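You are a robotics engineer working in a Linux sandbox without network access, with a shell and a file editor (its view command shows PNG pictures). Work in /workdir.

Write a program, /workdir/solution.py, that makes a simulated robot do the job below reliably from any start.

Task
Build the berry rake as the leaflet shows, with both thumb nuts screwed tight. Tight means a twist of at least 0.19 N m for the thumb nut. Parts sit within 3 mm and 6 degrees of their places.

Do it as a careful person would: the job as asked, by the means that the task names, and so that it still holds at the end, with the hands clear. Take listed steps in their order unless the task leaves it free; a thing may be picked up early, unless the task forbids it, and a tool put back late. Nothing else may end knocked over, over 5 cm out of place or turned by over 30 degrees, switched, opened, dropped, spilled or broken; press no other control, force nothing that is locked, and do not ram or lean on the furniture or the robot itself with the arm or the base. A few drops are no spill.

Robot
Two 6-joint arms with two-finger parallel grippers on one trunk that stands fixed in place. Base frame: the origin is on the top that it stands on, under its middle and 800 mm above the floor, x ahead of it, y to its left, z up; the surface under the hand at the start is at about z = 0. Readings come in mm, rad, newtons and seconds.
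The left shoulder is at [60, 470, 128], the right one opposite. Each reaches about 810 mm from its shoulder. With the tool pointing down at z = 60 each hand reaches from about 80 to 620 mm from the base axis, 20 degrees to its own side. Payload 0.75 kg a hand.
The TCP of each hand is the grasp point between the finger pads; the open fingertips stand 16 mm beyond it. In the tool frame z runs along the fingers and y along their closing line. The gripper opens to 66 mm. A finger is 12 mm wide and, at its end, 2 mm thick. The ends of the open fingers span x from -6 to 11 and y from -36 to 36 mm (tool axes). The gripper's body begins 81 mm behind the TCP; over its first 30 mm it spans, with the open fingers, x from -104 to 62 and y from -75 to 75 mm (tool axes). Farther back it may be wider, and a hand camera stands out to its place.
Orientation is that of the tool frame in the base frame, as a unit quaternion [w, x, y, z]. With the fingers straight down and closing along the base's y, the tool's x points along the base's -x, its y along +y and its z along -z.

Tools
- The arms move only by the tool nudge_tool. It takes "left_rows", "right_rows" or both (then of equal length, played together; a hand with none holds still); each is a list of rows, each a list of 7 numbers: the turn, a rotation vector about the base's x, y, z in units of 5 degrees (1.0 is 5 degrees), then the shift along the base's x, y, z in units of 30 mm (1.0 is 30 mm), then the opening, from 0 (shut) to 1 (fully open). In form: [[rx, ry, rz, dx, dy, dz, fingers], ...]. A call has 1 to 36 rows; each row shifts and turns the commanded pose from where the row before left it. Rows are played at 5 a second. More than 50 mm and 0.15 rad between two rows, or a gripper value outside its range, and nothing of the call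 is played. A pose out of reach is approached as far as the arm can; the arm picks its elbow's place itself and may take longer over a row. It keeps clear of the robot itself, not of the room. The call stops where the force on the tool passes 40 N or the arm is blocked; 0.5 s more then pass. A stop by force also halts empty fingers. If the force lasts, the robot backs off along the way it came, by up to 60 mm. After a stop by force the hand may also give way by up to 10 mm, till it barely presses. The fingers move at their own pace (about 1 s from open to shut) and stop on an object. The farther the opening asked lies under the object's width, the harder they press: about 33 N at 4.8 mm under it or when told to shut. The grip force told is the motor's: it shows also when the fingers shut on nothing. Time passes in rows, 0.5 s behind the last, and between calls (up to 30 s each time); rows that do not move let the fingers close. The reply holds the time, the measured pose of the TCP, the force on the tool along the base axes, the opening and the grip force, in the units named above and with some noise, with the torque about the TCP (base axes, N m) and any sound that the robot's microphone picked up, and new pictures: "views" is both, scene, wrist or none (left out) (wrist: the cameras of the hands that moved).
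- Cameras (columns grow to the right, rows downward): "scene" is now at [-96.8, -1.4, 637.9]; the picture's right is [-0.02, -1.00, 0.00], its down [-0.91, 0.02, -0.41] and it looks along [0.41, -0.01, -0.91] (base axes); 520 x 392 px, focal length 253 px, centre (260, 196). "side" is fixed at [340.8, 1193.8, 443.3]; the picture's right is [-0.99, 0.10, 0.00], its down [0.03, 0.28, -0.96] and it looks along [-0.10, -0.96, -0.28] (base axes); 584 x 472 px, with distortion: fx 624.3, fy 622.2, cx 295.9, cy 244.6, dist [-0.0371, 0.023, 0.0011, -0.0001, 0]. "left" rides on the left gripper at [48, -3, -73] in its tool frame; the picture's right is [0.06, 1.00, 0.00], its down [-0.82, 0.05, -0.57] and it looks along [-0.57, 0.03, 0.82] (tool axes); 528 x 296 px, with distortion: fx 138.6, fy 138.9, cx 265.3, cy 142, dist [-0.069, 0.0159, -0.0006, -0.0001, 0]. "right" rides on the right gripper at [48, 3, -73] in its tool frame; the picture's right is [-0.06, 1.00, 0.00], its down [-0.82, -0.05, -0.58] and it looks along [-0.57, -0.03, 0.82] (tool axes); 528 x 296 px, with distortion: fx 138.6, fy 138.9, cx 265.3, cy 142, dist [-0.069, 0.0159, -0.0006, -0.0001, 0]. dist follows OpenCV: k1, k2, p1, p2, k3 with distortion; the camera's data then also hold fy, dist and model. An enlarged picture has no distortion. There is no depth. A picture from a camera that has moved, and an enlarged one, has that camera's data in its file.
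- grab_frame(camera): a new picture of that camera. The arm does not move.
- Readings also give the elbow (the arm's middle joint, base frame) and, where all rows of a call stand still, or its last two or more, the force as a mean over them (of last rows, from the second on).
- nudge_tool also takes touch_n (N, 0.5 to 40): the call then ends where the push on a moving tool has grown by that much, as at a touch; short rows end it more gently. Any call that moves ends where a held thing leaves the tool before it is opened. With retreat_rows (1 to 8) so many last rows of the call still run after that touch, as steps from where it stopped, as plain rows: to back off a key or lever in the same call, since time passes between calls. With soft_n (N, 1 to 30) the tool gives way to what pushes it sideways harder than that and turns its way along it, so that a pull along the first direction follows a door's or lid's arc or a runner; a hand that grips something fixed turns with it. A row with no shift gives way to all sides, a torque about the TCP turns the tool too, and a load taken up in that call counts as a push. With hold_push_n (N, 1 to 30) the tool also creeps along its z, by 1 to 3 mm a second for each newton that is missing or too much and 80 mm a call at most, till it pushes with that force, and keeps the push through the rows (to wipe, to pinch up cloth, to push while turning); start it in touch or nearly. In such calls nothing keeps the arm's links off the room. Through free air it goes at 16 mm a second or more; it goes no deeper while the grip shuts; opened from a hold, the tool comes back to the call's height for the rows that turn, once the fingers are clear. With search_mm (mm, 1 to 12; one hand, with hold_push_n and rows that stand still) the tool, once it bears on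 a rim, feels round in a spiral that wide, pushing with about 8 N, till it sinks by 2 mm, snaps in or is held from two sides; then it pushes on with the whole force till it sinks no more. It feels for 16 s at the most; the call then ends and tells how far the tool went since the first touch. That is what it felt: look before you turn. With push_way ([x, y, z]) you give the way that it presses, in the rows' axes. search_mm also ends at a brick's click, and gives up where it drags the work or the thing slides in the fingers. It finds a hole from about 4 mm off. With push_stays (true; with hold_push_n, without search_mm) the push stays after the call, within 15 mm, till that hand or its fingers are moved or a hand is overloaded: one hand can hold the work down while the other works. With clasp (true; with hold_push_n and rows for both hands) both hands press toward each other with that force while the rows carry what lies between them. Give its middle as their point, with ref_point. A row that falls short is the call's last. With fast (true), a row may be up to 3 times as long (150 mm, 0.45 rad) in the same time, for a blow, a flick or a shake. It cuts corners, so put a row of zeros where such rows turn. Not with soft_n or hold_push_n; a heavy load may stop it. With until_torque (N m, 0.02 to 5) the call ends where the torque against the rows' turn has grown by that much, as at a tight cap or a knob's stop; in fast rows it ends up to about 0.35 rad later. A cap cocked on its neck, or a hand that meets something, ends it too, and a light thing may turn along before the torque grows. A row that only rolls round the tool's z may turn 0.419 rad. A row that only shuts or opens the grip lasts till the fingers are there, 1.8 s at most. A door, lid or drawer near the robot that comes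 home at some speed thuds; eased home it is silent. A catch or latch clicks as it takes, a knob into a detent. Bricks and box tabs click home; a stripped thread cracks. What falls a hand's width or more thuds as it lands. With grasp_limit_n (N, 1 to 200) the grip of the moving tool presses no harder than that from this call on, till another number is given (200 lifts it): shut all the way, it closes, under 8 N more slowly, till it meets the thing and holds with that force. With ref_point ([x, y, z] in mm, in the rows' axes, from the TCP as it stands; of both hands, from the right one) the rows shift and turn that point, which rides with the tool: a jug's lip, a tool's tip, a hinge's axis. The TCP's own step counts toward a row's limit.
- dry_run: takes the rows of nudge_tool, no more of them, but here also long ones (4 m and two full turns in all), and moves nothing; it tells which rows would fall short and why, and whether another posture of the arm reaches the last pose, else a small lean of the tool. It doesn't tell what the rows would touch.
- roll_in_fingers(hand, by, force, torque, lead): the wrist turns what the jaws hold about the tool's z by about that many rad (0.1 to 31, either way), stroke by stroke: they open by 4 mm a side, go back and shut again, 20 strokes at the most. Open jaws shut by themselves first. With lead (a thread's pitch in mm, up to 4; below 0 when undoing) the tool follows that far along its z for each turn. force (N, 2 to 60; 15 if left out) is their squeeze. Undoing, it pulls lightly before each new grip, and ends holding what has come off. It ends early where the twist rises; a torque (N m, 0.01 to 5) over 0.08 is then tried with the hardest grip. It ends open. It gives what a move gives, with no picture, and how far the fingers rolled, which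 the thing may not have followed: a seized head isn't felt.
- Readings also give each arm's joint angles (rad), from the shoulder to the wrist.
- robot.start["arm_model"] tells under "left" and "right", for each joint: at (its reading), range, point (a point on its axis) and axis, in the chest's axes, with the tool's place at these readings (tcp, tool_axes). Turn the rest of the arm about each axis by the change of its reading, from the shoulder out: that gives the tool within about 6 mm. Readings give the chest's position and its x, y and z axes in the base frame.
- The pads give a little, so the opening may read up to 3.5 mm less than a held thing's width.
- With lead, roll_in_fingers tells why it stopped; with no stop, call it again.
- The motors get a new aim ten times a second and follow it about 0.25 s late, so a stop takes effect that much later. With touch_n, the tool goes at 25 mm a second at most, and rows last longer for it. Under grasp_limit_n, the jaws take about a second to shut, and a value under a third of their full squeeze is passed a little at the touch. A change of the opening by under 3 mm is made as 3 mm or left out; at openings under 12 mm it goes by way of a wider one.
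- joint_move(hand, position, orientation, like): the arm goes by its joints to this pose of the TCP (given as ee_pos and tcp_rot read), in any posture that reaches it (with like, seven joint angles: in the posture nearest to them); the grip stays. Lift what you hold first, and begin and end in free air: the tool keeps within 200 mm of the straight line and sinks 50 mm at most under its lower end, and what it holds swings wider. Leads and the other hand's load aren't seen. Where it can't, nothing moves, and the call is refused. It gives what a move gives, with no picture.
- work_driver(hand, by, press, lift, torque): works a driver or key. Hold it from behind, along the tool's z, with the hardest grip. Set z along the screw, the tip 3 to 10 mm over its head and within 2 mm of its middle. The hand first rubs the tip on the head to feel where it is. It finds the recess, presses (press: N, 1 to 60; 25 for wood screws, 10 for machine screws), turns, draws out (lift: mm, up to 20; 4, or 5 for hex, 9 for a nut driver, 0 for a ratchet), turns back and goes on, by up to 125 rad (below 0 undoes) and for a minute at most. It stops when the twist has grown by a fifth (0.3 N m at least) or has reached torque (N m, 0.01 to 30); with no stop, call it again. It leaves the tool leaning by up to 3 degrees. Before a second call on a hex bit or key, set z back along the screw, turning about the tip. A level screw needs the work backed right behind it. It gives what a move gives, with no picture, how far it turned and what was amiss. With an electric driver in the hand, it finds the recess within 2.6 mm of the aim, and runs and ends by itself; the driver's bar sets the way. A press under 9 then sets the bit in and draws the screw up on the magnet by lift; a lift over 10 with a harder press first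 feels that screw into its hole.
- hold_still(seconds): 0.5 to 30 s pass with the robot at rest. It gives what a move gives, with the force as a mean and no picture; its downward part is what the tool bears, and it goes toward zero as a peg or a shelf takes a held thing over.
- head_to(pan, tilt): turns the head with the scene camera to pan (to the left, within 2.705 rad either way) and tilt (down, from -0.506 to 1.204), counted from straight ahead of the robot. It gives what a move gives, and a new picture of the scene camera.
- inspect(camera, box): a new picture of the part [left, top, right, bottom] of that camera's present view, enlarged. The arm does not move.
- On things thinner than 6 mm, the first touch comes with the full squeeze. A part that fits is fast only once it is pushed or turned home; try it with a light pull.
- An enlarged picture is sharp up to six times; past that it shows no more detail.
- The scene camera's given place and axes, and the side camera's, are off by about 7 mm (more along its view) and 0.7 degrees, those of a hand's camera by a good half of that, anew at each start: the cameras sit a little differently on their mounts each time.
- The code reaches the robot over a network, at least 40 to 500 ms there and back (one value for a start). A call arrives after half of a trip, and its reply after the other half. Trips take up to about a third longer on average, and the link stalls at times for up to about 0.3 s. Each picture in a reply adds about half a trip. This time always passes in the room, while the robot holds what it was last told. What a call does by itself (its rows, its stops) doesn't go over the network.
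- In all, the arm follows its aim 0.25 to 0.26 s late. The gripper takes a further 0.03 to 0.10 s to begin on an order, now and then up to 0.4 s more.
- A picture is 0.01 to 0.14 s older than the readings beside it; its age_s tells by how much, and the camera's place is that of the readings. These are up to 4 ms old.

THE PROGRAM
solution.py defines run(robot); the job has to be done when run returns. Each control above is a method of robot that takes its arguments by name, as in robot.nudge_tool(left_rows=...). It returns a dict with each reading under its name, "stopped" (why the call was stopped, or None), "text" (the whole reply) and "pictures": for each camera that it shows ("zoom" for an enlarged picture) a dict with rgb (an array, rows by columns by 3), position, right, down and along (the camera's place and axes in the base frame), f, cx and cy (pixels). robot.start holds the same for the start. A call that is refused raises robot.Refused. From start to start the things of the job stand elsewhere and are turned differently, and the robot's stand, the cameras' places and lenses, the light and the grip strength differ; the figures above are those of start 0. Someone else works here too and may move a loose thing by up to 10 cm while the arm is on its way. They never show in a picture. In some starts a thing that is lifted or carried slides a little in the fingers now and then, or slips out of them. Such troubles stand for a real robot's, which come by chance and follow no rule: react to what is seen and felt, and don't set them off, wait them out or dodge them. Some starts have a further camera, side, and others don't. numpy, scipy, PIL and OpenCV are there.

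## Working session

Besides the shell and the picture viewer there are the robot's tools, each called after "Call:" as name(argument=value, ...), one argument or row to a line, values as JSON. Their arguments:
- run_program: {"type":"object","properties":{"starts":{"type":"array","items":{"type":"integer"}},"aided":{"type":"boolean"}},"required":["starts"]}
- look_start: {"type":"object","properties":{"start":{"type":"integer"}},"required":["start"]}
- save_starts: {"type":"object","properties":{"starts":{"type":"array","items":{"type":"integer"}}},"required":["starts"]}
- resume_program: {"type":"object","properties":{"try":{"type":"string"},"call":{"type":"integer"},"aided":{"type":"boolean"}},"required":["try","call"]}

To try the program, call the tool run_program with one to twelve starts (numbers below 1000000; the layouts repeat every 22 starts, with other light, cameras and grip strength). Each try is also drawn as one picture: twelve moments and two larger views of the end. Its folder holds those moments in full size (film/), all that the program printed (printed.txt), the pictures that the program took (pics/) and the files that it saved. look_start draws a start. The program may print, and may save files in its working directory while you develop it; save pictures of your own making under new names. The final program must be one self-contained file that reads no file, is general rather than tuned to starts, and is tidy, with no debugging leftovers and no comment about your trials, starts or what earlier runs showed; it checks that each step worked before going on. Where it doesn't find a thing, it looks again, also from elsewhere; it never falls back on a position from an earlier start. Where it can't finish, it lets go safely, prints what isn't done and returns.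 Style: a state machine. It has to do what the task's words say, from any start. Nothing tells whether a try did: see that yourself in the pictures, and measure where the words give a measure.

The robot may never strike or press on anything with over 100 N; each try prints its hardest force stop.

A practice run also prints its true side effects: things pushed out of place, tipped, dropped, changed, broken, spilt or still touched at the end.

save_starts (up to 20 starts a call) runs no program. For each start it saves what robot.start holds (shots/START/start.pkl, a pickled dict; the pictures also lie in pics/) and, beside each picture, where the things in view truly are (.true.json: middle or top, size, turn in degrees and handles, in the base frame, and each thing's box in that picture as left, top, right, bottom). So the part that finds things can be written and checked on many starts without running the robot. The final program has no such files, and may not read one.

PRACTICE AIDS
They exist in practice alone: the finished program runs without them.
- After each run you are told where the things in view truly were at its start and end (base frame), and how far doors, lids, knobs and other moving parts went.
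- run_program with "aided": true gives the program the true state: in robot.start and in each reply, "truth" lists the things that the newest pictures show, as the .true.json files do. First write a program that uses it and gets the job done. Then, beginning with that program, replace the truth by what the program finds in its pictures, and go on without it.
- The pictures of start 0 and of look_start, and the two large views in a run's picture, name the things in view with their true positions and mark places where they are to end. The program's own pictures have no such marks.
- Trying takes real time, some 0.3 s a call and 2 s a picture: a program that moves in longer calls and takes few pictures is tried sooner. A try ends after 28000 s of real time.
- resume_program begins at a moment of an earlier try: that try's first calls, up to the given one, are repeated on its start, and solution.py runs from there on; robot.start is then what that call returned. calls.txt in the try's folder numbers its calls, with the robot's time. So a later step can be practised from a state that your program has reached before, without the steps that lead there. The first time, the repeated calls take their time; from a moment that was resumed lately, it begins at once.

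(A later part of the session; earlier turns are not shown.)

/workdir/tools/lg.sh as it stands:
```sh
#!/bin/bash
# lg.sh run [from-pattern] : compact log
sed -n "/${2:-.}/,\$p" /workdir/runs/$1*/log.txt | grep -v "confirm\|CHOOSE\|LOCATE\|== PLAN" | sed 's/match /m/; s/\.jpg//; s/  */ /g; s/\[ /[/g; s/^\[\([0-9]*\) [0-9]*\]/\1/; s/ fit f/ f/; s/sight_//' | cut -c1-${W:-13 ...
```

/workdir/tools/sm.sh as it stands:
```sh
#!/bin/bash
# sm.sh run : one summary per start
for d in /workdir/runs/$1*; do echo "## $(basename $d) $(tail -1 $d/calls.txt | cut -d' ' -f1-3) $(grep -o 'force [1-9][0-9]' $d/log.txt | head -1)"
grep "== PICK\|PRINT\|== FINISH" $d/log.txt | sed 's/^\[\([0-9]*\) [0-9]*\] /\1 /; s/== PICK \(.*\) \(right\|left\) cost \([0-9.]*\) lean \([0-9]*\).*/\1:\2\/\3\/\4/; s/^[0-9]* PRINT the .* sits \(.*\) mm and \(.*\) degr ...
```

Call:
run_program(
  starts=[103,87,109,110,111,112,113,114,115,116,117,118],
)

```text
start 103: the program ran to its end; ended at 1369 s after 1107 calls; force stops 0; side effects: none; picture: runs/041_start103/film.png
truly, at the start (base frame, mm): steel comb middle [180.0, 136.0, 20.0], turned -97.0 degrees; red side middle [383.0, 185.0, 41.0], turned -90.0 degrees; red side middle [328.0, 185.0, 41.0], turned -90.0 degrees; blue gate middle [223.0, -205.0, 30.0], turned -90.0 degrees; top board middle [363.0, -227.0, 28.0], turned -90.0 degrees; rake handle middle [346.0, -355.0, 42.0], turned 0.0 degrees; thumb nut middle [263.0, 188.0, 21.0], turned 102.0 degrees; thumb nut middle [296.0, 335.0, 8.0], turned 147.0 degrees; rake body middle [330.0, -55.0, 62.0], turned -90.0 degrees; rake parts board middle [298.0, -55.0, 15.0], turned -90.0 degrees; berry rake leaflet middle [525.0, -155.0, 133.0], turned -90.0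 degrees; pouch top middle [519.0, 343.0, 127.0]; mycorrhizae pouch middle [459.0, 378.0, 54.0], turned -121.0 degrees; worm castings sack middle [643.0, 229.0, 106.0], turned -125.0 degrees; ball of twine middle [314.0, 517.0, 35.0], turned -81.0 degrees; sack top middle [704.0, 205.0, 332.0]
truly, at the end (base frame, mm): steel comb middle [250.0, -43.0, 30.0], turned -96.0 degrees; red side middle [304.0, 17.0, 51.0], turned -7.0 degrees; red side middle [289.0, -113.0, 51.0], turned -7.0 degrees; blue gate middle [308.0, -50.0, 60.0], turned -97.0 degrees; top board middle [328.0, -51.0, 84.0], turned -96.0 degrees; rake handle middle [343.0, -53.0, 118.0], turned -96.0 degrees; thumb nut middle [337.0, -103.0, 102.0], turned -31.0 degrees; thumb nut middle [349.0, -4.0, 103.0], turned 171.0 degrees; small spray bottle trigger middle [280.0, -514.0, 180.0], turned to -0.0 degrees (shut 0.0, open 20.0); small spray bottle middle [270.0, -485.0, 112.0], turned 110.0 degrees; ball of twine middle [314.0, 517.0, 35.0], turned -81.0 degrees; potting scoop middle [209.0, 620.0, 21.0], turned -88.0 degrees; mycorrhizae pouch middle [459.0, 378.0, 54.0], turned -121.0 degrees; plant label middle [324.0, 628.0, 1.0], turned -93.0 degrees; pouch top middle [519.0, 343.0, 127.0]; measuring jug middle [475.0, 640.0, 73.0], turned 0.0 degrees
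truly, parts that move: small spray bottle trigger turns from 0 (shut) to 20 (open) degrees: -0 at the start, -0 to -0 on the way, -0 at the end
[1107] the rake is built and both nuts are tight

start 87: the program ran to its end; ended at 1537 s after 954 calls; force stops 0; side effects: none; picture: runs/041_start87/film.png
truly, at the start (base frame, mm): steel comb middle [263.0, -105.0, 20.0], turned -90.0 degrees; red side middle [383.0, -15.0, 41.0], turned -90.0 degrees; red side middle [328.0, -15.0, 41.0], turned -90.0 degrees; blue gate middle [223.0, -405.0, 30.0], turned -90.0 degrees; top board middle [363.0, -427.0, 28.0], turned -90.0 degrees; rake handle middle [346.0, -555.0, 42.0], turned 0.0 degrees; thumb nut middle [268.0, 17.0, 21.0], turned -141.0 degrees; thumb nut middle [208.0, -2.0, 21.0], turned -11.0 degrees; measuring jug middle [475.0, 440.0, 73.0], turned 0.0 degrees; ball of twine middle [332.0, 348.0, 35.0], turned -96.0 degrees; rake body middle [330.0, -255.0, 62.0], turned -90.0 degrees; plant label middle [328.0, 435.0, 1.0], turned -90.0 degrees; berry rake leaflet middle [525.0, -355.0, 133.0], turned -90.0 degrees; rake parts board middle [298.0, -255.0, 15.0], turned -90.0 degrees; potting scoop middle [214.0, 326.0, 21.0], turned -79.0 degrees; small spray bottle trigger middle [280.0, -714.0, 180.0], turned to -0.0 degrees (shut 0.0, open 20.0)
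truly, at the end (base frame, mm): steel comb middle [248.0, -229.0, 30.0], turned -99.0 degrees; red side middle [305.0, -173.0, 51.0], turned -9.0 degrees; red side middle [283.0, -301.0, 51.0], turned -10.0 degrees; blue gate middle [305.0, -237.0, 60.0], turned -100.0 degrees; top board middle [325.0, -243.0, 84.0], turned -99.0 degrees; rake handle middle [340.0, -244.0, 118.0], turned -99.0 degrees; thumb nut middle [348.0, -196.0, 103.0], turned -18.0 degrees; thumb nut middle [332.0, -294.0, 102.0], turned 144.0 degrees; small spray bottle middle [270.0, -685.0, 112.0], turned 110.0 degrees; potting scoop middle [214.0, 326.0, 21.0], turned -79.0 degrees; ball of twine middle [332.0, 348.0, 35.0], turned -96.0 degrees; plant label middle [328.0, 435.0, 1.0], turned -90.0 degrees; measuring jug middle [475.0, 440.0, 73.0], turned 0.0 degrees; rake body middle [326.0, -242.0, 62.0], turned -100.0 degrees; rake parts board middle [298.0, -255.0, 15.0], turned -90.0 degrees; grow bag rim middle [129.0, 836.0, 193.0]
truly, parts that move: small spray bottle trigger turns from 0 (shut) to 20 (open) degrees: -0 at the start, -0 to -0 on the way, -0 at the end
[954] the rake is built and both nuts are tight

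start 109: the program ran to its end; ended at 1309 s after 981 calls; force stops 0; side effects: none; picture: runs/041_start109/film.png
truly, at the start (base frame, mm): steel comb middle [263.0, -105.0, 20.0], turned -90.0 degrees; red side middle [383.0, -15.0, 41.0], turned -90.0 degrees; red side middle [328.0, -15.0, 41.0], turned -90.0 degrees; blue gate middle [223.0, -405.0, 30.0], turned -90.0 degrees; top board middle [363.0, -427.0, 28.0], turned -90.0 degrees; rake handle middle [346.0, -555.0, 42.0], turned 0.0 degrees; thumb nut middle [268.0, 17.0, 21.0], turned -141.0 degrees; thumb nut middle [208.0, -2.0, 21.0], turned -11.0 degrees; measuring jug middle [475.0, 440.0, 73.0], turned 0.0 degrees; berry rake leaflet middle [525.0, -355.0, 133.0], turned -90.0 degrees; ball of twine middle [332.0, 348.0, 35.0], turned -96.0 degrees; plant label middle [328.0, 435.0, 1.0], turned -90.0 degrees; rake body middle [330.0, -255.0, 62.0], turned -90.0 degrees; rake parts board middle [298.0, -255.0, 15.0], turned -90.0 degrees; dry leaf middle [426.0, 639.0, 2.0], turned -48.0 degrees; measuring spoon middle [510.0, 306.0, 4.0], turned -25.0 degrees
truly, at the end (base frame, mm): steel comb middle [245.0, -244.0, 30.0], turned -96.0 degrees; red side middle [298.0, -184.0, 51.0], turned -6.0 degrees; red side middle [284.0, -314.0, 51.0], turned -6.0 degrees; blue gate middle [302.0, -250.0, 60.0], turned -96.0 degrees; top board middle [323.0, -253.0, 84.0], turned -97.0 degrees; rake handle middle [338.0, -254.0, 118.0], turned -96.0 degrees; thumb nut middle [343.0, -205.0, 103.0], turned 138.0 degrees; thumb nut middle [332.0, -304.0, 102.0], turned 114.0 degrees; small spray bottle middle [270.0, -685.0, 112.0], turned 110.0 degrees; ball of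 twine middle [332.0, 348.0, 35.0], turned -96.0 degrees; potting scoop middle [214.0, 326.0, 21.0], turned -79.0 degrees; plant label middle [328.0, 435.0, 1.0], turned -90.0 degrees; measuring jug middle [475.0, 440.0, 73.0], turned 0.0 degrees; rake body middle [323.0, -253.0, 62.0], turned -96.0 degrees; rake parts board middle [298.0, -255.0, 15.0], turned -90.0 degrees; grow bag rim middle [129.0, 836.0, 193.0]
truly, parts that move: small spray bottle trigger turns from 0 (shut) to 20 (open) degrees: -0 at the start, -0 to -0 on the way, -0 at the end
[981] the rake is built and both nuts are tight

start 110: the program ran to its end; ended at 1459 s after 1148 calls; force stops 0; side effects: none; picture: runs/041_start110/film.png
truly, at the start (base frame, mm): steel comb middle [224.0, 170.0, 20.0], turned -94.0 degrees; red side middle [383.0, 185.0, 41.0], turned -90.0 degrees; red side middle [328.0, 185.0, 41.0], turned -90.0 degrees; blue gate middle [223.0, -205.0, 30.0], turned -90.0 degrees; top board middle [363.0, -227.0, 28.0], turned -90.0 degrees; rake handle middle [346.0, -355.0, 42.0], turned 0.0 degrees; thumb nut middle [233.0, -68.0, 21.0], turned 179.0 degrees; thumb nut middle [264.0, 350.0, 8.0], turned -109.0 degrees; rake body middle [330.0, -55.0, 62.0], turned -90.0 degrees; rake parts board middle [298.0, -55.0, 15.0], turned -90.0 degrees; berry rake leaflet middle [525.0, -155.0, 133.0], turned -90.0 degrees; pouch top middle [519.0, 343.0, 127.0]; mycorrhizae pouch middle [459.0, 378.0, 54.0], turned -121.0 degrees; worm castings sack middle [643.0, 229.0, 106.0], turned -125.0 degrees; small spray bottle middle [270.0, -485.0, 112.0], turned 110.0 degrees; sack top middle [704.0, 205.0, 332.0]
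truly, at the end (base frame, mm): steel comb middle [249.0, -45.0, 30.0], turned -94.0 degrees; red side middle [300.0, 17.0, 51.0], turned -4.0 degrees; red side middle [290.0, -113.0, 51.0], turned -4.0 degrees; blue gate middle [306.0, -51.0, 60.0], turned -94.0 degrees; top board middle [327.0, -51.0, 84.0], turned -94.0 degrees; rake handle middle [342.0, -51.0, 118.0], turned -94.0 degrees; thumb nut middle [338.0, -102.0, 102.0], turned 7.0 degrees; thumb nut middle [345.0, -2.0, 103.0], turned -57.0 degrees; small spray bottle trigger middle [280.0, -514.0, 180.0], turned to -0.0 degrees (shut 0.0, open 20.0); small spray bottle middle [270.0, -485.0, 112.0], turned 110.0 degrees; ball of twine middle [333.0, 534.0, 35.0], turned -90.0 degrees; potting scoop middle [211.0, 609.0, 21.0], turned -82.0 degrees; mycorrhizae pouch middle [459.0, 378.0, 54.0], turned -121.0 degrees; plant label middle [328.0, 635.0, 1.0], turned -90.0 degrees; pouch top middle [519.0, 343.0, 127.0]; measuring jug middle [475.0, 640.0, 73.0], turned 0.0 degrees
truly, parts that move: small spray bottle trigger turns from 0 (shut) to 20 (open) degrees: -0 at the start, -0 to -0 on the way, -0 at the end
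[1148] the rake is built and both nuts are tight

start 111: the program ran to its end; ended at 1313 s after 1035 calls; force stops 0; side effects: none; picture: runs/041_start111/film.png
truly, at the start (base frame, mm): steel comb middle [227.0, -75.0, 20.0], turned -90.0 degrees; red side middle [383.0, -15.0, 41.0], turned -90.0 degrees; red side middle [328.0, -15.0, 41.0], turned -90.0 degrees; blue gate middle [223.0, -405.0, 30.0], turned -90.0 degrees; top board middle [363.0, -427.0, 28.0], turned -90.0 degrees; rake handle middle [346.0, -555.0, 42.0], turned 0.0 degrees; thumb nut middle [263.0, 126.0, 8.0], turned 93.0 degrees; thumb nut middle [287.0, 8.0, 21.0], turned -174.0 degrees; measuring jug middle [475.0, 440.0, 73.0], turned 0.0 degrees; plant label middle [328.0, 435.0, 1.0], turned -90.0 degrees; ball of twine middle [326.0, 346.0, 35.0], turned -88.0 degrees; dry leaf middle [426.0, 639.0, 2.0], turned -48.0 degrees; potting scoop middle [215.0, 364.0, 21.0], turned -91.0 degrees; measuring spoon middle [510.0, 306.0, 4.0], turned -25.0 degrees; rake body middle [330.0, -255.0, 62.0], turned -90.0 degrees; berry rake leaflet middle [525.0, -355.0, 133.0], turned -90.0 degrees
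truly, at the end (base frame, mm): steel comb middle [248.0, -240.0, 30.0], turned -95.0 degrees; red side middle [299.0, -179.0, 51.0], turned -5.0 degrees; red side middle [288.0, -309.0, 51.0], turned -5.0 degrees; blue gate middle [306.0, -244.0, 60.0], turned -95.0 degrees; top board middle [326.0, -246.0, 84.0], turned -95.0 degrees; rake handle middle [341.0, -247.0, 118.0], turned -94.0 degrees; thumb nut middle [345.0, -198.0, 103.0], turned 169.0 degrees; thumb nut middle [336.0, -298.0, 102.0], turned 3.0 degrees; small spray bottle middle [270.0, -685.0, 112.0], turned 110.0 degrees; potting scoop middle [215.0, 364.0, 21.0], turned -91.0 degrees; ball of twine middle [326.0, 346.0, 35.0], turned -88.0 degrees; plant label middle [328.0, 435.0, 1.0], turned -90.0 degrees; measuring jug middle [475.0, 440.0, 73.0], turned 0.0 degrees; rake body middle [326.0, -247.0, 62.0], turned -95.0 degrees; rake parts board middle [298.0, -255.0, 15.0], turned -90.0 degrees; grow bag rim middle [129.0, 836.0, 193.0]
truly, parts that move: small spray bottle trigger turns from 0 (shut) to 20 (open) degrees: -0 at the start, -0 to -0 on the way, -0 at the end
[1035] the rake is built and both nuts are tight

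start 112: the program ran to its end; ended at 1332 s after 1063 calls; force stops 0; side effects: none; picture: runs/041_start112/film.png
truly, at the start (base frame, mm): steel comb middle [263.0, 45.0, 20.0], turned -90.0 degrees; red side middle [383.0, 135.0, 41.0], turned -90.0 degrees; red side middle [328.0, 135.0, 41.0], turned -90.0 degrees; blue gate middle [223.0, -255.0, 30.0], turned -90.0 degrees; top board middle [363.0, -277.0, 28.0], turned -90.0 degrees; rake handle middle [346.0, -405.0, 42.0], turned 0.0 degrees; thumb nut middle [169.0, 158.0, 8.0], turned -155.0 degrees; thumb nut middle [318.0, 278.0, 8.0], turned -63.0 degrees; rake body middle [330.0, -105.0, 62.0], turned -90.0 degrees; rake parts board middle [298.0, -105.0, 15.0], turned -90.0 degrees; berry rake leaflet middle [525.0, -205.0, 133.0], turned -90.0 degrees; pouch top middle [519.0, 293.0, 127.0]; mycorrhizae pouch middle [459.0, 328.0, 54.0], turned -121.0 degrees; worm castings sack middle [643.0, 179.0, 106.0], turned -125.0 degrees; ball of twine middle [335.0, 480.0, 35.0], turned -90.0 degrees; potting scoop middle [218.0, 455.0, 21.0], turned -94.0 degrees
truly, at the end (base frame, mm): steel comb middle [250.0, -95.0, 30.0], turned -92.0 degrees; red side middle [298.0, -32.0, 51.0], turned -2.0 degrees; red side middle [294.0, -163.0, 51.0], turned -2.0 degrees; blue gate middle [308.0, -97.0, 60.0], turned -92.0 degrees; top board middle [328.0, -99.0, 84.0], turned -92.0 degrees; rake handle middle [343.0, -98.0, 118.0], turned -91.0 degrees; thumb nut middle [341.0, -149.0, 102.0], turned 4.0 degrees; thumb nut middle [345.0, -49.0, 103.0], turned 26.0 degrees; small spray bottle trigger middle [280.0, -564.0, 180.0], turned to -0.0 degrees (shut 0.0,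 open 20.0); small spray bottle middle [270.0, -535.0, 112.0], turned 110.0 degrees; potting scoop middle [218.0, 455.0, 21.0], turned -94.0 degrees; ball of twine middle [335.0, 480.0, 35.0], turned -90.0 degrees; plant label middle [328.0, 585.0, 1.0], turned -90.0 degrees; measuring jug middle [475.0, 590.0, 73.0], turned 0.0 degrees; mycorrhizae pouch middle [459.0, 328.0, 54.0], turned -121.0 degrees; pouch top middle [519.0, 293.0, 127.0]
truly, parts that move: small spray bottle trigger turns from 0 (shut) to 20 (open) degrees: -0 at the start, -0 to -0 on the way, -0 at the end
[1063] the rake is built and both nuts are tight

start 113: the program ran to its end; ended at 1579 s after 1106 calls; force stops 0; side effects: none; picture: runs/041_start113/film.png
truly, at the start (base frame, mm): steel comb middle [216.0, 124.0, 20.0], turned 98.0 degrees; red side middle [383.0, 185.0, 41.0], turned -90.0 degrees; red side middle [328.0, 185.0, 41.0], turned -90.0 degrees; blue gate middle [223.0, -205.0, 30.0], turned -90.0 degrees; top board middle [363.0, -227.0, 28.0], turned -90.0 degrees; rake handle middle [346.0, -355.0, 42.0], turned 0.0 degrees; thumb nut middle [249.0, 288.0, 21.0], turned -153.0 degrees; thumb nut middle [245.0, 345.0, 8.0], turned 45.0 degrees; pouch top middle [519.0, 343.0, 127.0]; mycorrhizae pouch middle [459.0, 378.0, 54.0], turned -121.0 degrees; rake body middle [330.0, -55.0, 62.0], turned -90.0 degrees; rake parts board middle [298.0, -55.0, 15.0], turned -90.0 degrees; worm castings sack middle [643.0, 229.0, 106.0], turned -125.0 degrees; berry rake leaflet middle [525.0, -155.0, 133.0], turned -90.0 degrees; sack top middle [704.0, 205.0, 332.0]; ball of twine middle [316.0, 535.0, 35.0], turned -95.0 degrees
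truly, at the end (base frame, mm): steel comb middle [251.0, -51.0, 30.0], turned -89.0 degrees; red side middle [296.0, 16.0, 51.0], turned 1.0 degrees; red side middle [298.0, -115.0, 51.0], turned 1.0 degrees; blue gate middle [309.0, -49.0, 60.0], turned -89.0 degrees; top board middle [330.0, -49.0, 84.0], turned -89.0 degrees; rake handle middle [344.0, -48.0, 118.0], turned -89.0 degrees; thumb nut middle [345.0, -99.0, 102.0], turned -52.0 degrees; thumb nut middle [343.0, 1.0, 103.0], turned 179.0 degrees; small spray bottle trigger middle [280.0, -514.0, 180.0], turned to -0.0 degrees (shut 0.0, open 20.0); small spray bottle middle [270.0, -485.0, 112.0], turned 110.0 degrees; ball of twine middle [316.0, 535.0, 35.0], turned -95.0 degrees; potting scoop middle [212.0, 636.0, 21.0], turned -93.0 degrees; mycorrhizae pouch middle [459.0, 378.0, 54.0], turned -121.0 degrees; plant label middle [328.0, 635.0, 1.0], turned -90.0 degrees; pouch top middle [519.0, 343.0, 127.0]; measuring jug middle [475.0, 640.0, 73.0], turned 0.0 degrees
truly, parts that move: small spray bottle trigger turns from 0 (shut) to 20 (open) degrees: -0 at the start, -0 to -0 on the way, -0 at the end
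[1106] the rake is built and both nuts are tight

start 114: the program ran to its end; ended at 730 s after 439 calls; force stops 0; side effects: none; picture: runs/041_start114/film.png
truly, at the start (base frame, mm): steel comb middle [263.0, 95.0, 20.0], turned -90.0 degrees; red side middle [383.0, 185.0, 41.0], turned -90.0 degrees; red side middle [328.0, 185.0, 41.0], turned -90.0 degrees; blue gate middle [223.0, -205.0, 30.0], turned -90.0 degrees; top board middle [363.0, -227.0, 28.0], turned -90.0 degrees; rake handle middle [346.0, -355.0, 42.0], turned 0.0 degrees; thumb nut middle [160.0, 129.0, 8.0], turned 149.0 degrees; thumb nut middle [278.0, 242.0, 21.0], turned -70.0 degrees; rake body middle [330.0, -55.0, 62.0], turned -90.0 degrees; rake parts board middle [298.0, -55.0, 15.0], turned -90.0 degrees; berry rake leaflet middle [525.0, -155.0, 133.0], turned -90.0 degrees; pouch top middle [519.0, 343.0, 127.0]; mycorrhizae pouch middle [459.0, 378.0, 54.0], turned -121.0 degrees; worm castings sack middle [643.0, 229.0, 106.0], turned -125.0 degrees; potting scoop middle [231.0, 488.0, 21.0], turned -85.0 degrees; sack top middle [704.0, 205.0, 332.0]
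truly, at the end (base frame, mm): steel comb middle [286.0, -88.0, 30.0], turned -99.0 degrees; red side middle [383.0, 185.0, 41.0], turned -90.0 degrees; red side middle [281.0, 25.0, 41.0], turned 179.0 degrees; blue gate middle [223.0, -205.0, 30.0], turned -90.0 degrees; top board middle [358.0, -250.0, 28.0], turned -98.0 degrees; rake handle middle [346.0, -355.0, 42.0], turned 0.0 degrees; thumb nut middle [160.0, 129.0, 8.0], turned 149.0 degrees; thumb nut middle [278.0, 242.0, 21.0], turned -70.0 degrees; small spray bottle middle [270.0, -485.0, 112.0], turned 110.0 degrees; potting scoop middle [231.0, 488.0, 21.0], turned -85.0 degrees; ball of twine middle [335.0, 530.0, 35.0], turned -90.0 degrees; plant label middle [328.0, 635.0, 1.0], turned -90.0 degrees; mycorrhizae pouch middle [459.0, 378.0, 54.0], turned -121.0 degrees; pouch top middle [519.0, 343.0, 127.0]; measuring jug middle [475.0, 640.0, 73.0], turned 0.0 degrees
truly, parts that move: small spray bottle trigger turns from 0 (shut) to 20 (open) degrees: -0 at the start, -0 to -0 on the way, -0 at the end
[439] not done: right side, left side, gate, top board, handle, right nut, left nut

start 115: the program ran to its end; ended at 1304 s after 1001 calls; force stops 0; side effects: none; picture: runs/041_start115/film.png
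truly, at the start (base frame, mm): steel comb middle [236.0, -4.0, 20.0], turned -10.0 degrees; red side middle [383.0, 85.0, 41.0], turned -90.0 degrees; red side middle [328.0, 85.0, 41.0], turned -90.0 degrees; blue gate middle [223.0, -305.0, 30.0], turned -90.0 degrees; top board middle [363.0, -327.0, 28.0], turned -90.0 degrees; rake handle middle [346.0, -455.0, 42.0], turned 0.0 degrees; thumb nut middle [174.0, 114.0, 11.0], turned 175.0 degrees; thumb nut middle [128.0, 72.0, 8.0], turned 140.0 degrees; berry rake leaflet middle [525.0, -255.0, 133.0], turned -90.0 degrees; rake body middle [330.0, -155.0, 62.0], turned -90.0 degrees; rake parts board middle [298.0, -155.0, 15.0], turned -90.0 degrees; pouch top middle [519.0, 243.0, 127.0]; mycorrhizae pouch middle [459.0, 278.0, 54.0], turned -121.0 degrees; small spray bottle middle [270.0, -585.0, 112.0], turned 110.0 degrees; worm castings sack middle [643.0, 129.0, 106.0], turned -125.0 degrees; sack top middle [704.0, 105.0, 332.0]
truly, at the end (base frame, mm): steel comb middle [252.0, -142.0, 30.0], turned -96.0 degrees; red side middle [304.0, -82.0, 51.0], turned -6.0 degrees; red side middle [290.0, -212.0, 51.0], turned -6.0 degrees; blue gate middle [308.0, -148.0, 60.0], turned -96.0 degrees; top board middle [329.0, -150.0, 84.0], turned -96.0 degrees; rake handle middle [344.0, -152.0, 118.0], turned -96.0 degrees; thumb nut middle [349.0, -102.0, 103.0], turned 136.0 degrees; thumb nut middle [339.0, -202.0, 102.0], turned -116.0 degrees; small spray bottle trigger middle [280.0, -614.0, 180.0], turned to -0.0 degrees (shut 0.0, open 20.0); small spray bottle middle [270.0, -585.0, 112.0], turned 110.0 degrees; potting scoop middle [222.0, 462.0, 21.0], turned -90.0 degrees; ball of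 twine middle [314.0, 433.0, 35.0], turned -94.0 degrees; plant label middle [328.0, 535.0, 1.0], turned -90.0 degrees; measuring jug middle [475.0, 540.0, 73.0], turned 0.0 degrees; mycorrhizae pouch middle [459.0, 278.0, 54.0], turned -121.0 degrees; pouch top middle [519.0, 243.0, 127.0]
truly, parts that move: small spray bottle trigger turns from 0 (shut) to 20 (open) degrees: -0 at the start, -0 to -0 on the way, -0 at the end
[1001] the rake is built and both nuts are tight

start 116: the program ran to its end; ended at 1387 s after 1058 calls; force stops 0; side effects: none; picture: runs/041_start116/film.png
truly, at the start (base frame, mm): steel comb middle [150.0, 203.0, 12.0], turned -92.0 degrees; red side middle [383.0, 185.0, 41.0], turned -90.0 degrees; red side middle [328.0, 185.0, 41.0], turned -90.0 degrees; blue gate middle [223.0, -205.0, 30.0], turned -90.0 degrees; top board middle [363.0, -227.0, 28.0], turned -90.0 degrees; rake handle middle [346.0, -355.0, 42.0], turned 0.0 degrees; thumb nut middle [271.0, 293.0, 21.0], turned -51.0 degrees; thumb nut middle [278.0, 99.0, 21.0], turned 29.0 degrees; rake body middle [330.0, -55.0, 62.0], turned -90.0 degrees; rake parts board middle [298.0, -55.0, 15.0], turned -90.0 degrees; berry rake leaflet middle [525.0, -155.0, 133.0], turned -90.0 degrees; pouch top middle [519.0, 343.0, 127.0]; mycorrhizae pouch middle [459.0, 378.0, 54.0], turned -121.0 degrees; ball of twine middle [316.0, 525.0, 35.0], turned -93.0 degrees; worm castings sack middle [643.0, 229.0, 106.0], turned -125.0 degrees; sack top middle [704.0, 205.0, 332.0]
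truly, at the end (base frame, mm): steel comb middle [243.0, -48.0, 30.0], turned -93.0 degrees; red side middle [293.0, 15.0, 51.0], turned -3.0 degrees; red side middle [286.0, -115.0, 51.0], turned -3.0 degrees; blue gate middle [300.0, -51.0, 60.0], turned -93.0 degrees; top board middle [322.0, -52.0, 84.0], turned -93.0 degrees; rake handle middle [336.0, -52.0, 118.0], turned -93.0 degrees; thumb nut middle [333.0, -103.0, 102.0], turned 162.0 degrees; thumb nut middle [339.0, -3.0, 103.0], turned 173.0 degrees; small spray bottle trigger middle [280.0, -514.0, 180.0], turned to -0.0 degrees (shut 0.0, open 20.0); small spray bottle middle [270.0, -485.0, 112.0], turned 110.0 degrees; ball of twine middle [316.0, 525.0, 35.0], turned -93.0 degrees; potting scoop middle [209.0, 598.0, 21.0], turned -92.0 degrees; mycorrhizae pouch middle [459.0, 378.0, 54.0], turned -121.0 degrees; plant label middle [325.0, 625.0, 1.0], turned -92.0 degrees; pouch top middle [519.0, 343.0, 127.0]; measuring jug middle [475.0, 640.0, 73.0], turned 0.0 degrees
truly, parts that move: small spray bottle trigger turns from 0 (shut) to 20 (open) degrees: -0 at the start, -0 to -0 on the way, -0 at the end
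[1058] the rake is built and both nuts are tight

start 117: the program ran to its end; ended at 1706 s after 1104 calls; force stops 0; side effects: none; picture: runs/041_start117/film.png
truly, at the start (base frame, mm): steel comb middle [245.0, 39.0, 20.0], turned 10.0 degrees; red side middle [383.0, 85.0, 41.0], turned -90.0 degrees; red side middle [328.0, 85.0, 41.0], turned -90.0 degrees; blue gate middle [223.0, -305.0, 30.0], turned -90.0 degrees; top board middle [363.0, -327.0, 28.0], turned -90.0 degrees; rake handle middle [346.0, -455.0, 42.0], turned 0.0 degrees; thumb nut middle [154.0, 89.0, 8.0], turned 137.0 degrees; thumb nut middle [283.0, 171.0, 21.0], turned -5.0 degrees; rake body middle [330.0, -155.0, 62.0], turned -90.0 degrees; pouch top middle [519.0, 243.0, 127.0]; rake parts board middle [298.0, -155.0, 15.0], turned -90.0 degrees; mycorrhizae pouch middle [459.0, 278.0, 54.0], turned -121.0 degrees; berry rake leaflet middle [525.0, -255.0, 133.0], turned -90.0 degrees; worm castings sack middle [643.0, 129.0, 106.0], turned -125.0 degrees; sack top middle [704.0, 105.0, 332.0]; small spray bottle trigger middle [280.0, -614.0, 180.0], turned to -0.0 degrees (shut 0.0, open 20.0)
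truly, at the end (base frame, mm): steel comb middle [251.0, -138.0, 30.0], turned -96.0 degrees; red side middle [304.0, -77.0, 51.0], turned -5.0 degrees; red side middle [291.0, -207.0, 51.0], turned -6.0 degrees; blue gate middle [309.0, -143.0, 60.0], turned -96.0 degrees; top board middle [329.0, -145.0, 84.0], turned -95.0 degrees; rake handle middle [344.0, -146.0, 118.0], turned -95.0 degrees; thumb nut middle [339.0, -197.0, 102.0], turned -118.0 degrees; thumb nut middle [349.0, -97.0, 103.0], turned 154.0 degrees; small spray bottle middle [270.0, -585.0, 112.0], turned 110.0 degrees; potting scoop middle [229.0, 423.0, 21.0], turned -93.0 degrees; ball of twine middle [331.0, 440.0, 35.0], turned -93.0 degrees; plant label middle [328.0, 535.0, 1.0], turned -90.0 degrees; measuring jug middle [475.0, 540.0, 73.0], turned 0.0 degrees; mycorrhizae pouch middle [459.0, 278.0, 54.0], turned -121.0 degrees; pouch top middle [519.0, 243.0, 127.0]; measuring spoon middle [510.0, 406.0, 4.0], turned -25.0 degrees
truly, parts that move: small spray bottle trigger turns from 0 (shut) to 20 (open) degrees: -0 at the start, -0 to -0 on the way, -0 at the end
[1104] the rake is built and both nuts are tight

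start 118: the program ran to its end; ended at 2369 s after 1454 calls; force stops 0; side effects: none; picture: runs/041_start118/film.png
truly, at the start (base frame, mm): steel comb middle [238.0, 2.0, 20.0], turned 109.0 degrees; red side middle [383.0, 85.0, 41.0], turned -90.0 degrees; red side middle [328.0, 85.0, 41.0], turned -90.0 degrees; blue gate middle [223.0, -305.0, 30.0], turned -90.0 degrees; top board middle [363.0, -327.0, 28.0], turned -90.0 degrees; rake handle middle [346.0, -455.0, 42.0], turned 0.0 degrees; thumb nut middle [287.0, 158.0, 21.0], turned 81.0 degrees; thumb nut middle [265.0, 251.0, 8.0], turned 29.0 degrees; rake body middle [331.0, -155.0, 62.0], turned -90.0 degrees; berry rake leaflet middle [525.0, -255.0, 133.0], turned -90.0 degrees; rake parts board middle [298.0, -155.0, 15.0], turned -90.0 degrees; pouch top middle [519.0, 243.0, 127.0]; mycorrhizae pouch middle [459.0, 278.0, 54.0], turned -121.0 degrees; worm castings sack middle [643.0, 129.0, 106.0], turned -125.0 degrees; small spray bottle middle [270.0, -585.0, 112.0], turned 110.0 degrees; sack top middle [704.0, 105.0, 332.0]
truly, at the end (base frame, mm): steel comb middle [256.0, -138.0, 30.0], turned -99.0 degrees; red side middle [312.0, -80.0, 51.0], turned -8.0 degrees; red side middle [292.0, -209.0, 51.0], turned -9.0 degrees; blue gate middle [313.0, -146.0, 60.0], turned -99.0 degrees; top board middle [334.0, -149.0, 84.0], turned -98.0 degrees; rake handle middle [349.0, -151.0, 118.0], turned -99.0 degrees; thumb nut middle [341.0, -201.0, 102.0], turned -67.0 degrees; thumb nut middle [356.0, -102.0, 103.0], turned 105.0 degrees; small spray bottle trigger middle [280.0, -614.0, 180.0], turned to -0.0 degrees (shut 0.0, open 20.0); small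 spray bottle middle [270.0, -585.0, 112.0], turned 110.0 degrees; potting scoop middle [223.0, 532.0, 21.0], turned -95.0 degrees; ball of twine middle [335.0, 430.0, 35.0], turned -90.0 degrees; plant label middle [328.0, 535.0, 1.0], turned -90.0 degrees; measuring jug middle [475.0, 540.0, 73.0], turned 0.0 degrees; mycorrhizae pouch middle [459.0, 278.0, 54.0], turned -121.0 degrees; pouch top middle [519.0, 243.0, 127.0]
truly, parts that move: small spray bottle trigger turns from 0 (shut) to 20 (open) degrees: -0 at the start, -0 to -0 on the way, -0 at the end
[1454] the rake is built and both nuts are tight
```

```bash
cd /workdir; tools/sm.sh 041 | cut -c1-900
```

```text
## 041_start103 1107 1369.3 s force 31
76 comb:L/1.5/15 (1.1,0.8) 132 near side:L (0.9,0.4) 187 near side:R/0.3/0 (1.3,0.2) 237 far side:L (0.9,0.4) 281 gate:R (0.7,0.2) 327 top:R/3.8/0 (0.3,0.5) 368 handle:R (0.9,0.2) 415 nut:L/5.1/0 442 nut:R/5.7/0 (0.9,0.4) 735 tight0.2 739 nut:L/6.0/0 (0.7,0.2) 1083 tight-0.2 1104 == FINISH  1107 !!the rake is built and both nuts are tight 
## 041_start109 981 1308.7 s force 21
33 !!OOR row 16 (row 16: the arm is stretched; short by 3.0 mm and 0.07 rad) 74 comb:R/2.7/15 (1.4,0.7) 125 near side:R/0.2/0 (0.7,0.5) 174 far side:R/1.1/0 (1.1,0.6) 236 gate:R (0.6,0.3) 272 top:R/3.8/0 283 !!fit: the right arm was stopped: stopped in row 5 (right hand): the held thing left the tool; the commanded pose is now the measured one 290 top:R/6.3/0 308 !!slid top [-0.  0.  0.  0. -0.  5.] (0.5,0.6) 336 handle:R (0.8,0.3) 380 nut:R/5.2/0 (0.8,0.3) 669 tight0.3 672 nut:R/4.7/0 696 !!slid nut [ 0.  4.  0.  0. -0.  3.] (1.1,0.3) 943 tight0.3 978 == FINISH  981 !!the rake is built and both nuts are tight 
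## 041_start110 1148 1459.4 s force 33
76 nut:R/5.9/0 87 !!set_down: the right arm was stopped: stopped in row 2 (right hand): the held thing left the tool; the commanded pose is now the measured one 98 nut:L/6.1/0 127 comb:L/1.5/15 (1.8,0.9) 185 near side:L (0.8,0.5) 242 near side:R/0.1/0 (1.9,0.4) 301 far side:L 316 !!slid far side [ 0.  3.  0. -1.  0.  4.] (0.7,0.5) 351 gate:R (0.6,0.3) 394 top:R/3.8/0 (0.6,0.2) 451 handle:R (0.8,0.2) 500 nut:R/5.0/0 (1.0,0.2) 778 tight0.3 782 nut:L/6.5/0 (0.9,0.4) 1123 tight0.1 1146 == FINISH  1148 !!the rake is built and both nuts are tight 
## 041_start111 1035 1312.8 s force 23
75 comb:R 95 !!fit: the right arm was stopped: stopped in row 7 (right hand): the held thing left the tool; the commanded pose is now the measured one 104 comb:R/0.6/0 (0.8,0.5) 151 near side:R/0.2/0 (1.2,0.3) 206 far side:R/0.9/0 (0.9,0.3) 264 gate:R (0.6,0.2) 301 top:R/3.8/0 316 !!pick: the right arm was stopped: stopped in row 7 (right hand): the held thing left the tool; the commanded pose is now the measured one 323 top:R/7.3/0 (0.4,0.4) 368 handle:R (0.3,0.6) 416 nut:R/5.2/0 (0.8,0.2) 723 tight0.3 726 nut:L/5.8/0 741 !!slid nut [-0.  3. -0.  0.  0.  3.] 755 nut:R/4.0/0 (1.1,0.2) 1010 tight0.6 1032 == FINISH  1035 !!the rake is built and both nuts are tight 
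## 041_start112 1063 1331.9 s force 26
75 comb:R/2.8/15 (0.9,0.2) 129 near side:L/1.8/0 (0.8,0.2) 178 near side:R (0.4,0.3) 234 far side:L/1.8/0 (0.8,0.4) 288 gate:R (0.7,0.2) 324 top:R/3.8/0 (0.7,0.3) 372 handle:R (0.3,0.2) 427 nut:L/5.0/0 454 nut:R/4.0/0 (0.7,0.2) 730 tight0.1 734 nut:L/5.1/0 758 nut:R/3.8/0 (1.0,0.1) 1027 tight0.4 1060 == FINISH  1063 !!the rake is built and both nuts are tight 
## 041_start113 1106 1579.2 s force 33
78 comb:L/1.8/15 90 !!pick: the comb is not where it was 100 comb:L/1.8/15 (0.8,0.5) 150 near side:L 164 !!slid near side [-0. -0.  0. -0.  0.  4.] (1.0,0.5) 209 near side:R/0.4/0 (1.0,0.3) 267 far side:L 277 !!pick: the left arm was stopped: stopped in row 7 (left hand): the held thing left the tool; the commanded pose is now the measured one 286 far side:L/0.2/0 (1.8,0.5) 336 gate:R (0.2,0.2) 382 top:R/3.8/0 (0.6,0.5) 429 handle:R (0.7,0.5) 478 nut:L/4.8/0 505 nut:R/6.4/0 (0.8,0.4) 791 tight0.0 795 nut:L/6.4/0 (0.9,0.3) 1082 tight0.1 1103 == FINISH  1106 !!the rake is built and both nuts are tight 
## 041_start114 439 729.7 s force 29
77 comb:R/3.4/15 (1.3,0.2) 134 near side:L (0.6,0.3) 182 near side:R/0.5/0 204 !!slid near side [-0. 40. -1. -2.  0. -2.] 210 !!fit: the near side does not show in the fingers 230 !!regrip: the near side does not show in the fingers 248 !!regrip: the near side does not show in the fingers 267 !!regrip: the near side does not show in the fingers 285 !!regrip: the near side does not show in the fingers 303 !!regrip: the near side does not show in the fingers 321 !!regrip: the near side does not show in the fingers 339 !!regrip: the near side does not show in the fingers 358 !!regrip: the near side does not show in the fingers 377 !!regrip: the near side does not show in the fingers 397 !!regrip: the near side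 does not show in the fingers 417 !!regrip: the near side does not show in the fingers 439 !!not done: right side, left side, gate, top board, handle, right nut, left nut 
## 041_start115 1001 1303.6 s force 33
77 comb:R/0.1/0 (1.5,0.8) 137 near side:R/3.6/15 (0.1,0.6) 193 far side:L/4.7/30 209 !!OOR row 16 (row 16: the arm is stretched; short by 4.0 mm and 0.035 rad) (0.3,0.1) 254 gate:R (0.3,0.4) 292 top:R/3.8/0 (0.6,0.7) 333 handle:R 344 !!fit: the right arm was stopped: stopped in row 5 (right hand): the held thing left the tool; the commanded pose is now the measured one 351 handle:R/1.5/15 (0.6,0.5) 397 nut:R/5.0/0 (0.8,0.2) 681 tight-0.1 685 nut:L/11.3/0 716 nut:R/4.3/0 (0.7,0.5) 978 tight0.3 998 == FINISH  1001 !!the rake is built and both nuts are tight 
## 041_start116 1058 1386.5 s force 33
76 comb:L/2.3/15 (1.2,0.8) 136 near side:L 148 !!slid near side [ 0. -2. -0. -2.  0.  3.] (0.9,0.7) 186 near side:R/0.3/0 (1.0,0.3) 236 far side:L (1.0,0.5) 298 gate:R (0.6,0.3) 340 top:R/3.8/0 (0.9,0.4) 386 handle:R (0.7,0.1) 437 nut:L/4.9/0 465 nut:R/6.2/0 (0.6,0.0) 757 tight-0.1 761 nut:L/6.0/0 (0.7,0.3) 1032 tight0.2 1055 == FINISH  1058 !!the rake is built and both nuts are tight 
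## 041_start117 1104 1705.7 s force 22
74 comb:R/2.0/0 (0.9,0.8) 135 near side:R/3.7/15 (0.4,0.4) 205 far side:L/4.7/30 214 !!pick: the left arm was stopped: stopped in row 7 (left hand): the held thing left the tool; the commanded pose is now the measured one 223 far side:L/4.8/30 (0.5,0.2) 274 gate:R (1.1,0.7) 315 top:R/3.8/0 330 !!slid top [-0.  1.  0.  0.  0.  7.] (0.4,0.2) 360 handle:R (0.8,0.4) 433 nut:R/6.1/0 452 !!slid nut [ 0.  4. -0.  0. -0.  4.] (0.9,0.2) 731 tight0.2 735 nut:L/4.9/0 759 nut:R/4.2/0 (1.1,0.1) 1058 tight0.8 1101 == FINISH  1104 !!the rake is built and both nuts are tight 
## 041_start118 1454 2369.0 s force 23
22 !!OOR row 13 (row 13: the arm is stretched; short by 3.0 mm and 0.035 rad) 76 comb:R/0.2/0 94 !!fit: the right arm was stopped: stopped in row 4 (right hand): the held thing left the tool; the commanded pose is now the measured one 105 comb:R 109 comb:R/13.9/138 478 !!fit: the comb does not go on 520 !!slid comb [-0.  2. -0.  2.  0.  3.] (0.9,1.0) 555 near side:R/3.7/15 (0.2,0.3) 604 far side:L/4.6/30 621 !!slid far side [ 0. -1. -0.  1. -0. 10.] (0.7,0.2) 667 gate:R (0.8,0.3) 714 top:R/3.8/0 (0.6,0.4) 759 handle:R (0.6,0.1) 804 nut:L/5.0/0 832 nut:R/3.9/0 (0.8,0.2) 1136 tight0.3 1140 nut:L/5.1/0 1165 nut:R/3.5/0 (1.1,0.3) 1429 tight0.4 1451 == FINISH  1454 !!the rake is built and both nuts are tight 
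## 041_start87 954 1536.8 s force 33
76 comb:R/2.8/15 (0.5,0.8) 131 near side:R/0.2/0 (0.7,0.3) 182 far side:R/1.4/0 (1.0,0.6) 240 gate:R (0.8,0.3) 283 top:R/3.8/0 (0.9,0.2) 329 handle:R (0.4,0.2) 374 nut:R/4.7/0 (0.7,0.2) 662 tight0.2 665 nut:R/4.6/0 (0.9,0.1) 928 tight0.4 951 == FINISH  954 !!the rake is built and both nuts are tight 
```

```bash
cd /workdir && W=150 tools/lg.sh 041_start114 "PICK near side" | head -120
```

```text
134 == PICK near side left cost 0.0 lean 0 yaw -90 ->[308.21 7.2 23.04] tilt 0
136 f047_part m0.76 n 129 [0.77 -0.12 0.06 0.06 0.42 1.23]
139 f048_part m0.74 n 129 [-0.04 0.06 -0.03 -0.04 0.07 -0.02]
143 grip 0.0 -> 7.0 force 29
145 f049_held m0.69 n 123 [-0.62 -0.06 -0.09 0.12 -0.38 -0.74]
145 == FIT 
150 f050_held m0.64 n 212 [-0.06 -0.53 -0.02 0.65 0.01 -1.34]
151 f051_rake m0.56 n 1138 [-0.04 -0.08 0.07 -0.15 -0.33 0.03]
151 body [340.9 -58.6 13.1] yaw -0.1 tilt 0.0
155 f052_held m0.64 n 211 [-0.04 -0.01 -0.07 0.24 -0. 0.1 ]
156 f053_rake m0.55 n 1000 [-0.09 -0.13 0.1 -0.19 0.05 0.08]
156 body [341. -58.7 13.1] yaw -0.1 tilt 0.0
159 settle True 3 [[-0.1, -0.3, 0.2], [-0.1, -0.1, 0.1]]
160 sink 3.0>1.4 [0.6 -1.6] F [0. -2. 2.]
161 sink 3.0>3.4 [0.8 0.2] F [-1. 4. -0.]
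162 sink 1.6>0.3 [0.8 -0.4] F [6. -9. -1.]
163 sink 1.3>1.1 [1. -0.3] F [5. -8. 1.]
164 relax ease push [0. 0. 0.] moved [0.1 0.1 -1.2] F [1. -2. 0.]
165 let_down -0.8>0.5 [0.6 0.4] F [7. -11. -1.]
166 let_down -1.0>-0.6 [0.9 0.8] F [9. -12. -0.]
167 let_down 0.1>-0.7 [-0.7 0.8] F [-4. 9. -2.]
168 let_down 1.3>1.1 [0.4 1.2] F [-5. 10. -1.]
169 let_down 0.8>1.1 [0.7 0.7] F [-6. 12. -1.]
170 sink 3.0>4.1 [0.3 -0.8] F [-3. 5. -1.]
171 relax ease push [0. 0. 0.] moved [-0. -0.1 0. ] F [2. -4. -1.]
172 f054_held m0.72 n 123 [-0.02 0.02 0.13 0.07 0.01 0.13]
173 grip 20.0 -> 20.0 force 0
174 == VERIFY 
176 f055_rake m0.56 n 1250 [0.16 0.19 0.5 -1.97 -0.25 0.11]
176 body [339.4 -58.9 13. ] yaw 0.2 tilt 0.1
176 f056_part m0.70 n 129 [-0.29 0.06 -0.11 -0.2 0.06 -0.53]
176 off near side [-0.29 0.06 -0.11 -0.2 0.05 -0.53] []
176 PRINT the near side sits 0.6 mm and 0.3 degrees off its place
182 == PICK near side right cost 0.5 lean 0 yaw -180 ->[307.04 -124.5 22.99] tilt 0
185 f060_part m0.70 n 108 [0.23 0.44 0.1 -1.47 0.15 -0.97]
188 f061_part m0.67 n 104 [0.06 -0.01 0.05 -0.11 -0.01 -0.09]
196 settle True 5 [[-0.7, 0.2, 0.2]]
197 grip 0.0 -> 7.0 force 29
199 f062_held m0.67 n 95 [-0.02 0.23 -0.12 0.03 -0.06 -0.35]
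199 == FIT 
204 f063_held m0.22 n 184 [0.06 -0.07 -0.17 -0.08 0.11 -0.97]
204 wide held 0.67 [0.23 -40.11 -0.44 -2.31 -0.2 2.2 ]
204 f064_held m0.67 n 121 [-0.01 -0.07 0.05 -0.02 -0.04 -0.07]
204 PRINT slid near side [-0. 40. -1. -2. 0. -2.]
205 f065_rake m0.21 n 1097 [-0.04 -0.12 -1.55 1.52 -4.46 0.12]
205 wide rake 0.60 [-0.21 0.18 -1.42 14.09 -19.72 0.7 ]
205 f066_rake m0.60 n 1204 [-0.21 0.24 0. 0.11 0.14 0.71]
205 body [353.7 -78.6 13.3] yaw -1.1 tilt 0.0
210 f067_held m0.26 n 127 [0.09 -0.05 0.45 -0.83 0.51 0.48]
210 wide held 0.30 [-0.23 -0.15 -0.42 -0.29 0.31 1.07]
210 f068_held m0.28 n 123 [0.21 0.39 0.44 1.1 -0.05 -0.63]
210 PRINT fit: the near side does not show in the fingers
210 == RECOVER 
214 f069_near m0.17 n 915 [0.01 -0.07 -3.9 -1.13 -7.41 -0.21]
215 f070_find_rake m0.67 n 757 [-0.1 -0.08 -8.21 20.36 -25.81 0.11]
216 f071_near m0.65 n 920 [-0.01 -0.02 0.05 -0.05 0.03 0.04]
216 body [374. -104.4 13. ] yaw -9.3 tilt 0.0
217 f072_held m0.22 n 66 [-0.07 -0.02 -0.37 1.26 0.06 0.43]
217 wide held 0.28 [-0.01 -5.84 -0.12 -5.08 -0.06 -3.23]
217 f073_held m0.26 n 56 [-0.11 -1.34 -0.6 0.16 0.11 -0.02]
217 == REGRIP 
221 sink 3.0>0.4 [0.6 1.9] F [-0. -0. 2.]
222 sink 3.0>3.0 [-0. 0.2] F [1. 1. 3.]
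223 sink 3.0>4.2 [0. -0.7] F [6. 14. 2.]
224 sink 3.0>0.2 [-0.5 0.4] F [7. 14. 5.]
225 sink 3.0>0.2 [0.4 0.7] F [1. 2. 6.]
226 sink 3.0>-0.0 [0.5 -0. ] F [-6. -10. 4.]
227 sink 3.0>0.1 [0.6 -0.2] F [-4. -10. 6.]
228 relax ease push [-0.6 -1.2 -10.4] moved [0. 0.2 -0.1] F [-0. -0. 2.]
230 f074_held m0.26 n 62 [0.14 -0.48 -0.22 -0.28 -0.48 0.33]
230 wide held 0.28 [-0.08 2.44 0.36 3.85 0.05 -1.97]
230 PRINT regrip: the near side does not show in the fingers
230 == RECOVER 
235 f075_near m0.66 n 920 [-0.06 -0.05 0.02 -0.08 -0.01 0.17]
235 body [373.9 -104.4 13. ] yaw -9.3 tilt 0.0
236 f076_held m0.27 n 63 [-0.07 -0.15 -0.19 0.69 0.15 -0.17]
236 == REGRIP 
240 sink 3.0>2.9 [0.7 1.2] F [-0. -0. 2.]
241 sink 3.0>1.9 [1.1 1.1] F [6. 15. 2.]
242 sink 3.0>1.4 [0.5 0. ] F [7. 16. 3.]
243 sink 3.0>-0.2 [-0.1 -0.3] F [-6. -13. 0.]
244 sink 3.0>0.1 [0.3 1. ] F [-7. -13. 2.]
245 sink 3.0>0.1 [0.1 0.4] F [6. 11. 7.]
246 relax ease push [-1.1 -0.8 -10.4] moved [-0.3 -0.8 0.1] F [-0. -1. -0.]
248 f077_held m0.27 n 65 [0.12 -1.47 -0.27 -0.65 -0.32 0.08]
248 wide held 0.30 [-0.01 6.11 -0.03 4.82 0.19 -1.36]
248 PRINT regrip: the near side does not show in the fingers
248 == RECOVER 
253 f078_near m0.65 n 920 [-0.07 -0.06 -0. 0.03 -0.01 0.15]
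253 body [374. -104.4 13. ] yaw -9.3 tilt 0.0
254 f079_held m0.24 n 65 [-0.16 -0.66 -0.55 0.6 0.17 0.01]
254 wide held 0.26 [0.06 1.12 0.21 -2.24 -0.05 -3.91]
254 == REGRIP 
258 sink 3.0>1.3 [0.7 1.4] F [2. 2. 4.]
259 sink 3.0>0.3 [0.6 0.7] F [4. 7. -0.]
260 sink 3.0>4.8 [-0.4 -0.4] F [7. 15. 4.]
261 sink 3.0>-0.0 [0.2 0.2] F [5. 11. 12.]
262 sink 3.0>0.3 [0.2 -0.4] F [-5. -12. 2.]
263 sink 3.0>-0.0 [0.8 0.4] F [-1. -4. 8.]
264 sink 3.0>-0.0 [0.8 0.4] F [2. 0. 13.]
265 relax ease push [-2. -0.6 -10.2] moved [0.2 0.1 -0.2] F [4. 9. 5.]
267 f080_held m0.26 n 63 [0.07 -0.77 -0.16 -0.48 -0.25 0.02]
267 PRINT regrip: the near side does not show in the fingers
267 == RECOVER 
272 f081_near m0.65 n 920 [-0.06 -0.07 -0. -0.02 0.01 0.18]
272 body [373.9 -104.4 13. ] yaw -9.3 tilt 0.0
273 f082_held m0.24 n 63 [-0.11 0.16 -0.2 0.8 0.39 0.68]
273 == REGRIP 
277 sink 3.0>3.8 [0.4 0.6] F [-5. -10. -3.]
278 sink 3.0>2.9 [0.5 0.9] F [7. 15. 1.]
279 sink 3.0>0.1 [0.2 0.3] F [7. 15. 3.]
280 sink 3.0>-0.2 [-0. -0.1] F [-3. -6. 0.]
281 sink 3.0>0.0 [-0. -0.2] F [-2. -1. 5.]
282 sink 3.0>0.0 [0. 0.2] F [-5. -11. 5.]
283 relax ease push [-0.3 -0.2 -10.9] moved [0.4 -0.1 -0.2] F [6. 13. 4.]
285 f083_held m0.28 n 65 [0.09 0. -0.46 -0.48 0.03 0.27]
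285 PRINT regrip: the near side does not show in the fingers
285 == RECOVER 
290 f084_near m0.65 n 920 [-0.06 -0.05 0.01 -0.02 0.01 0.18]
290 body [373.9 -104.4 13. ] yaw -9.3 tilt 0.0
```

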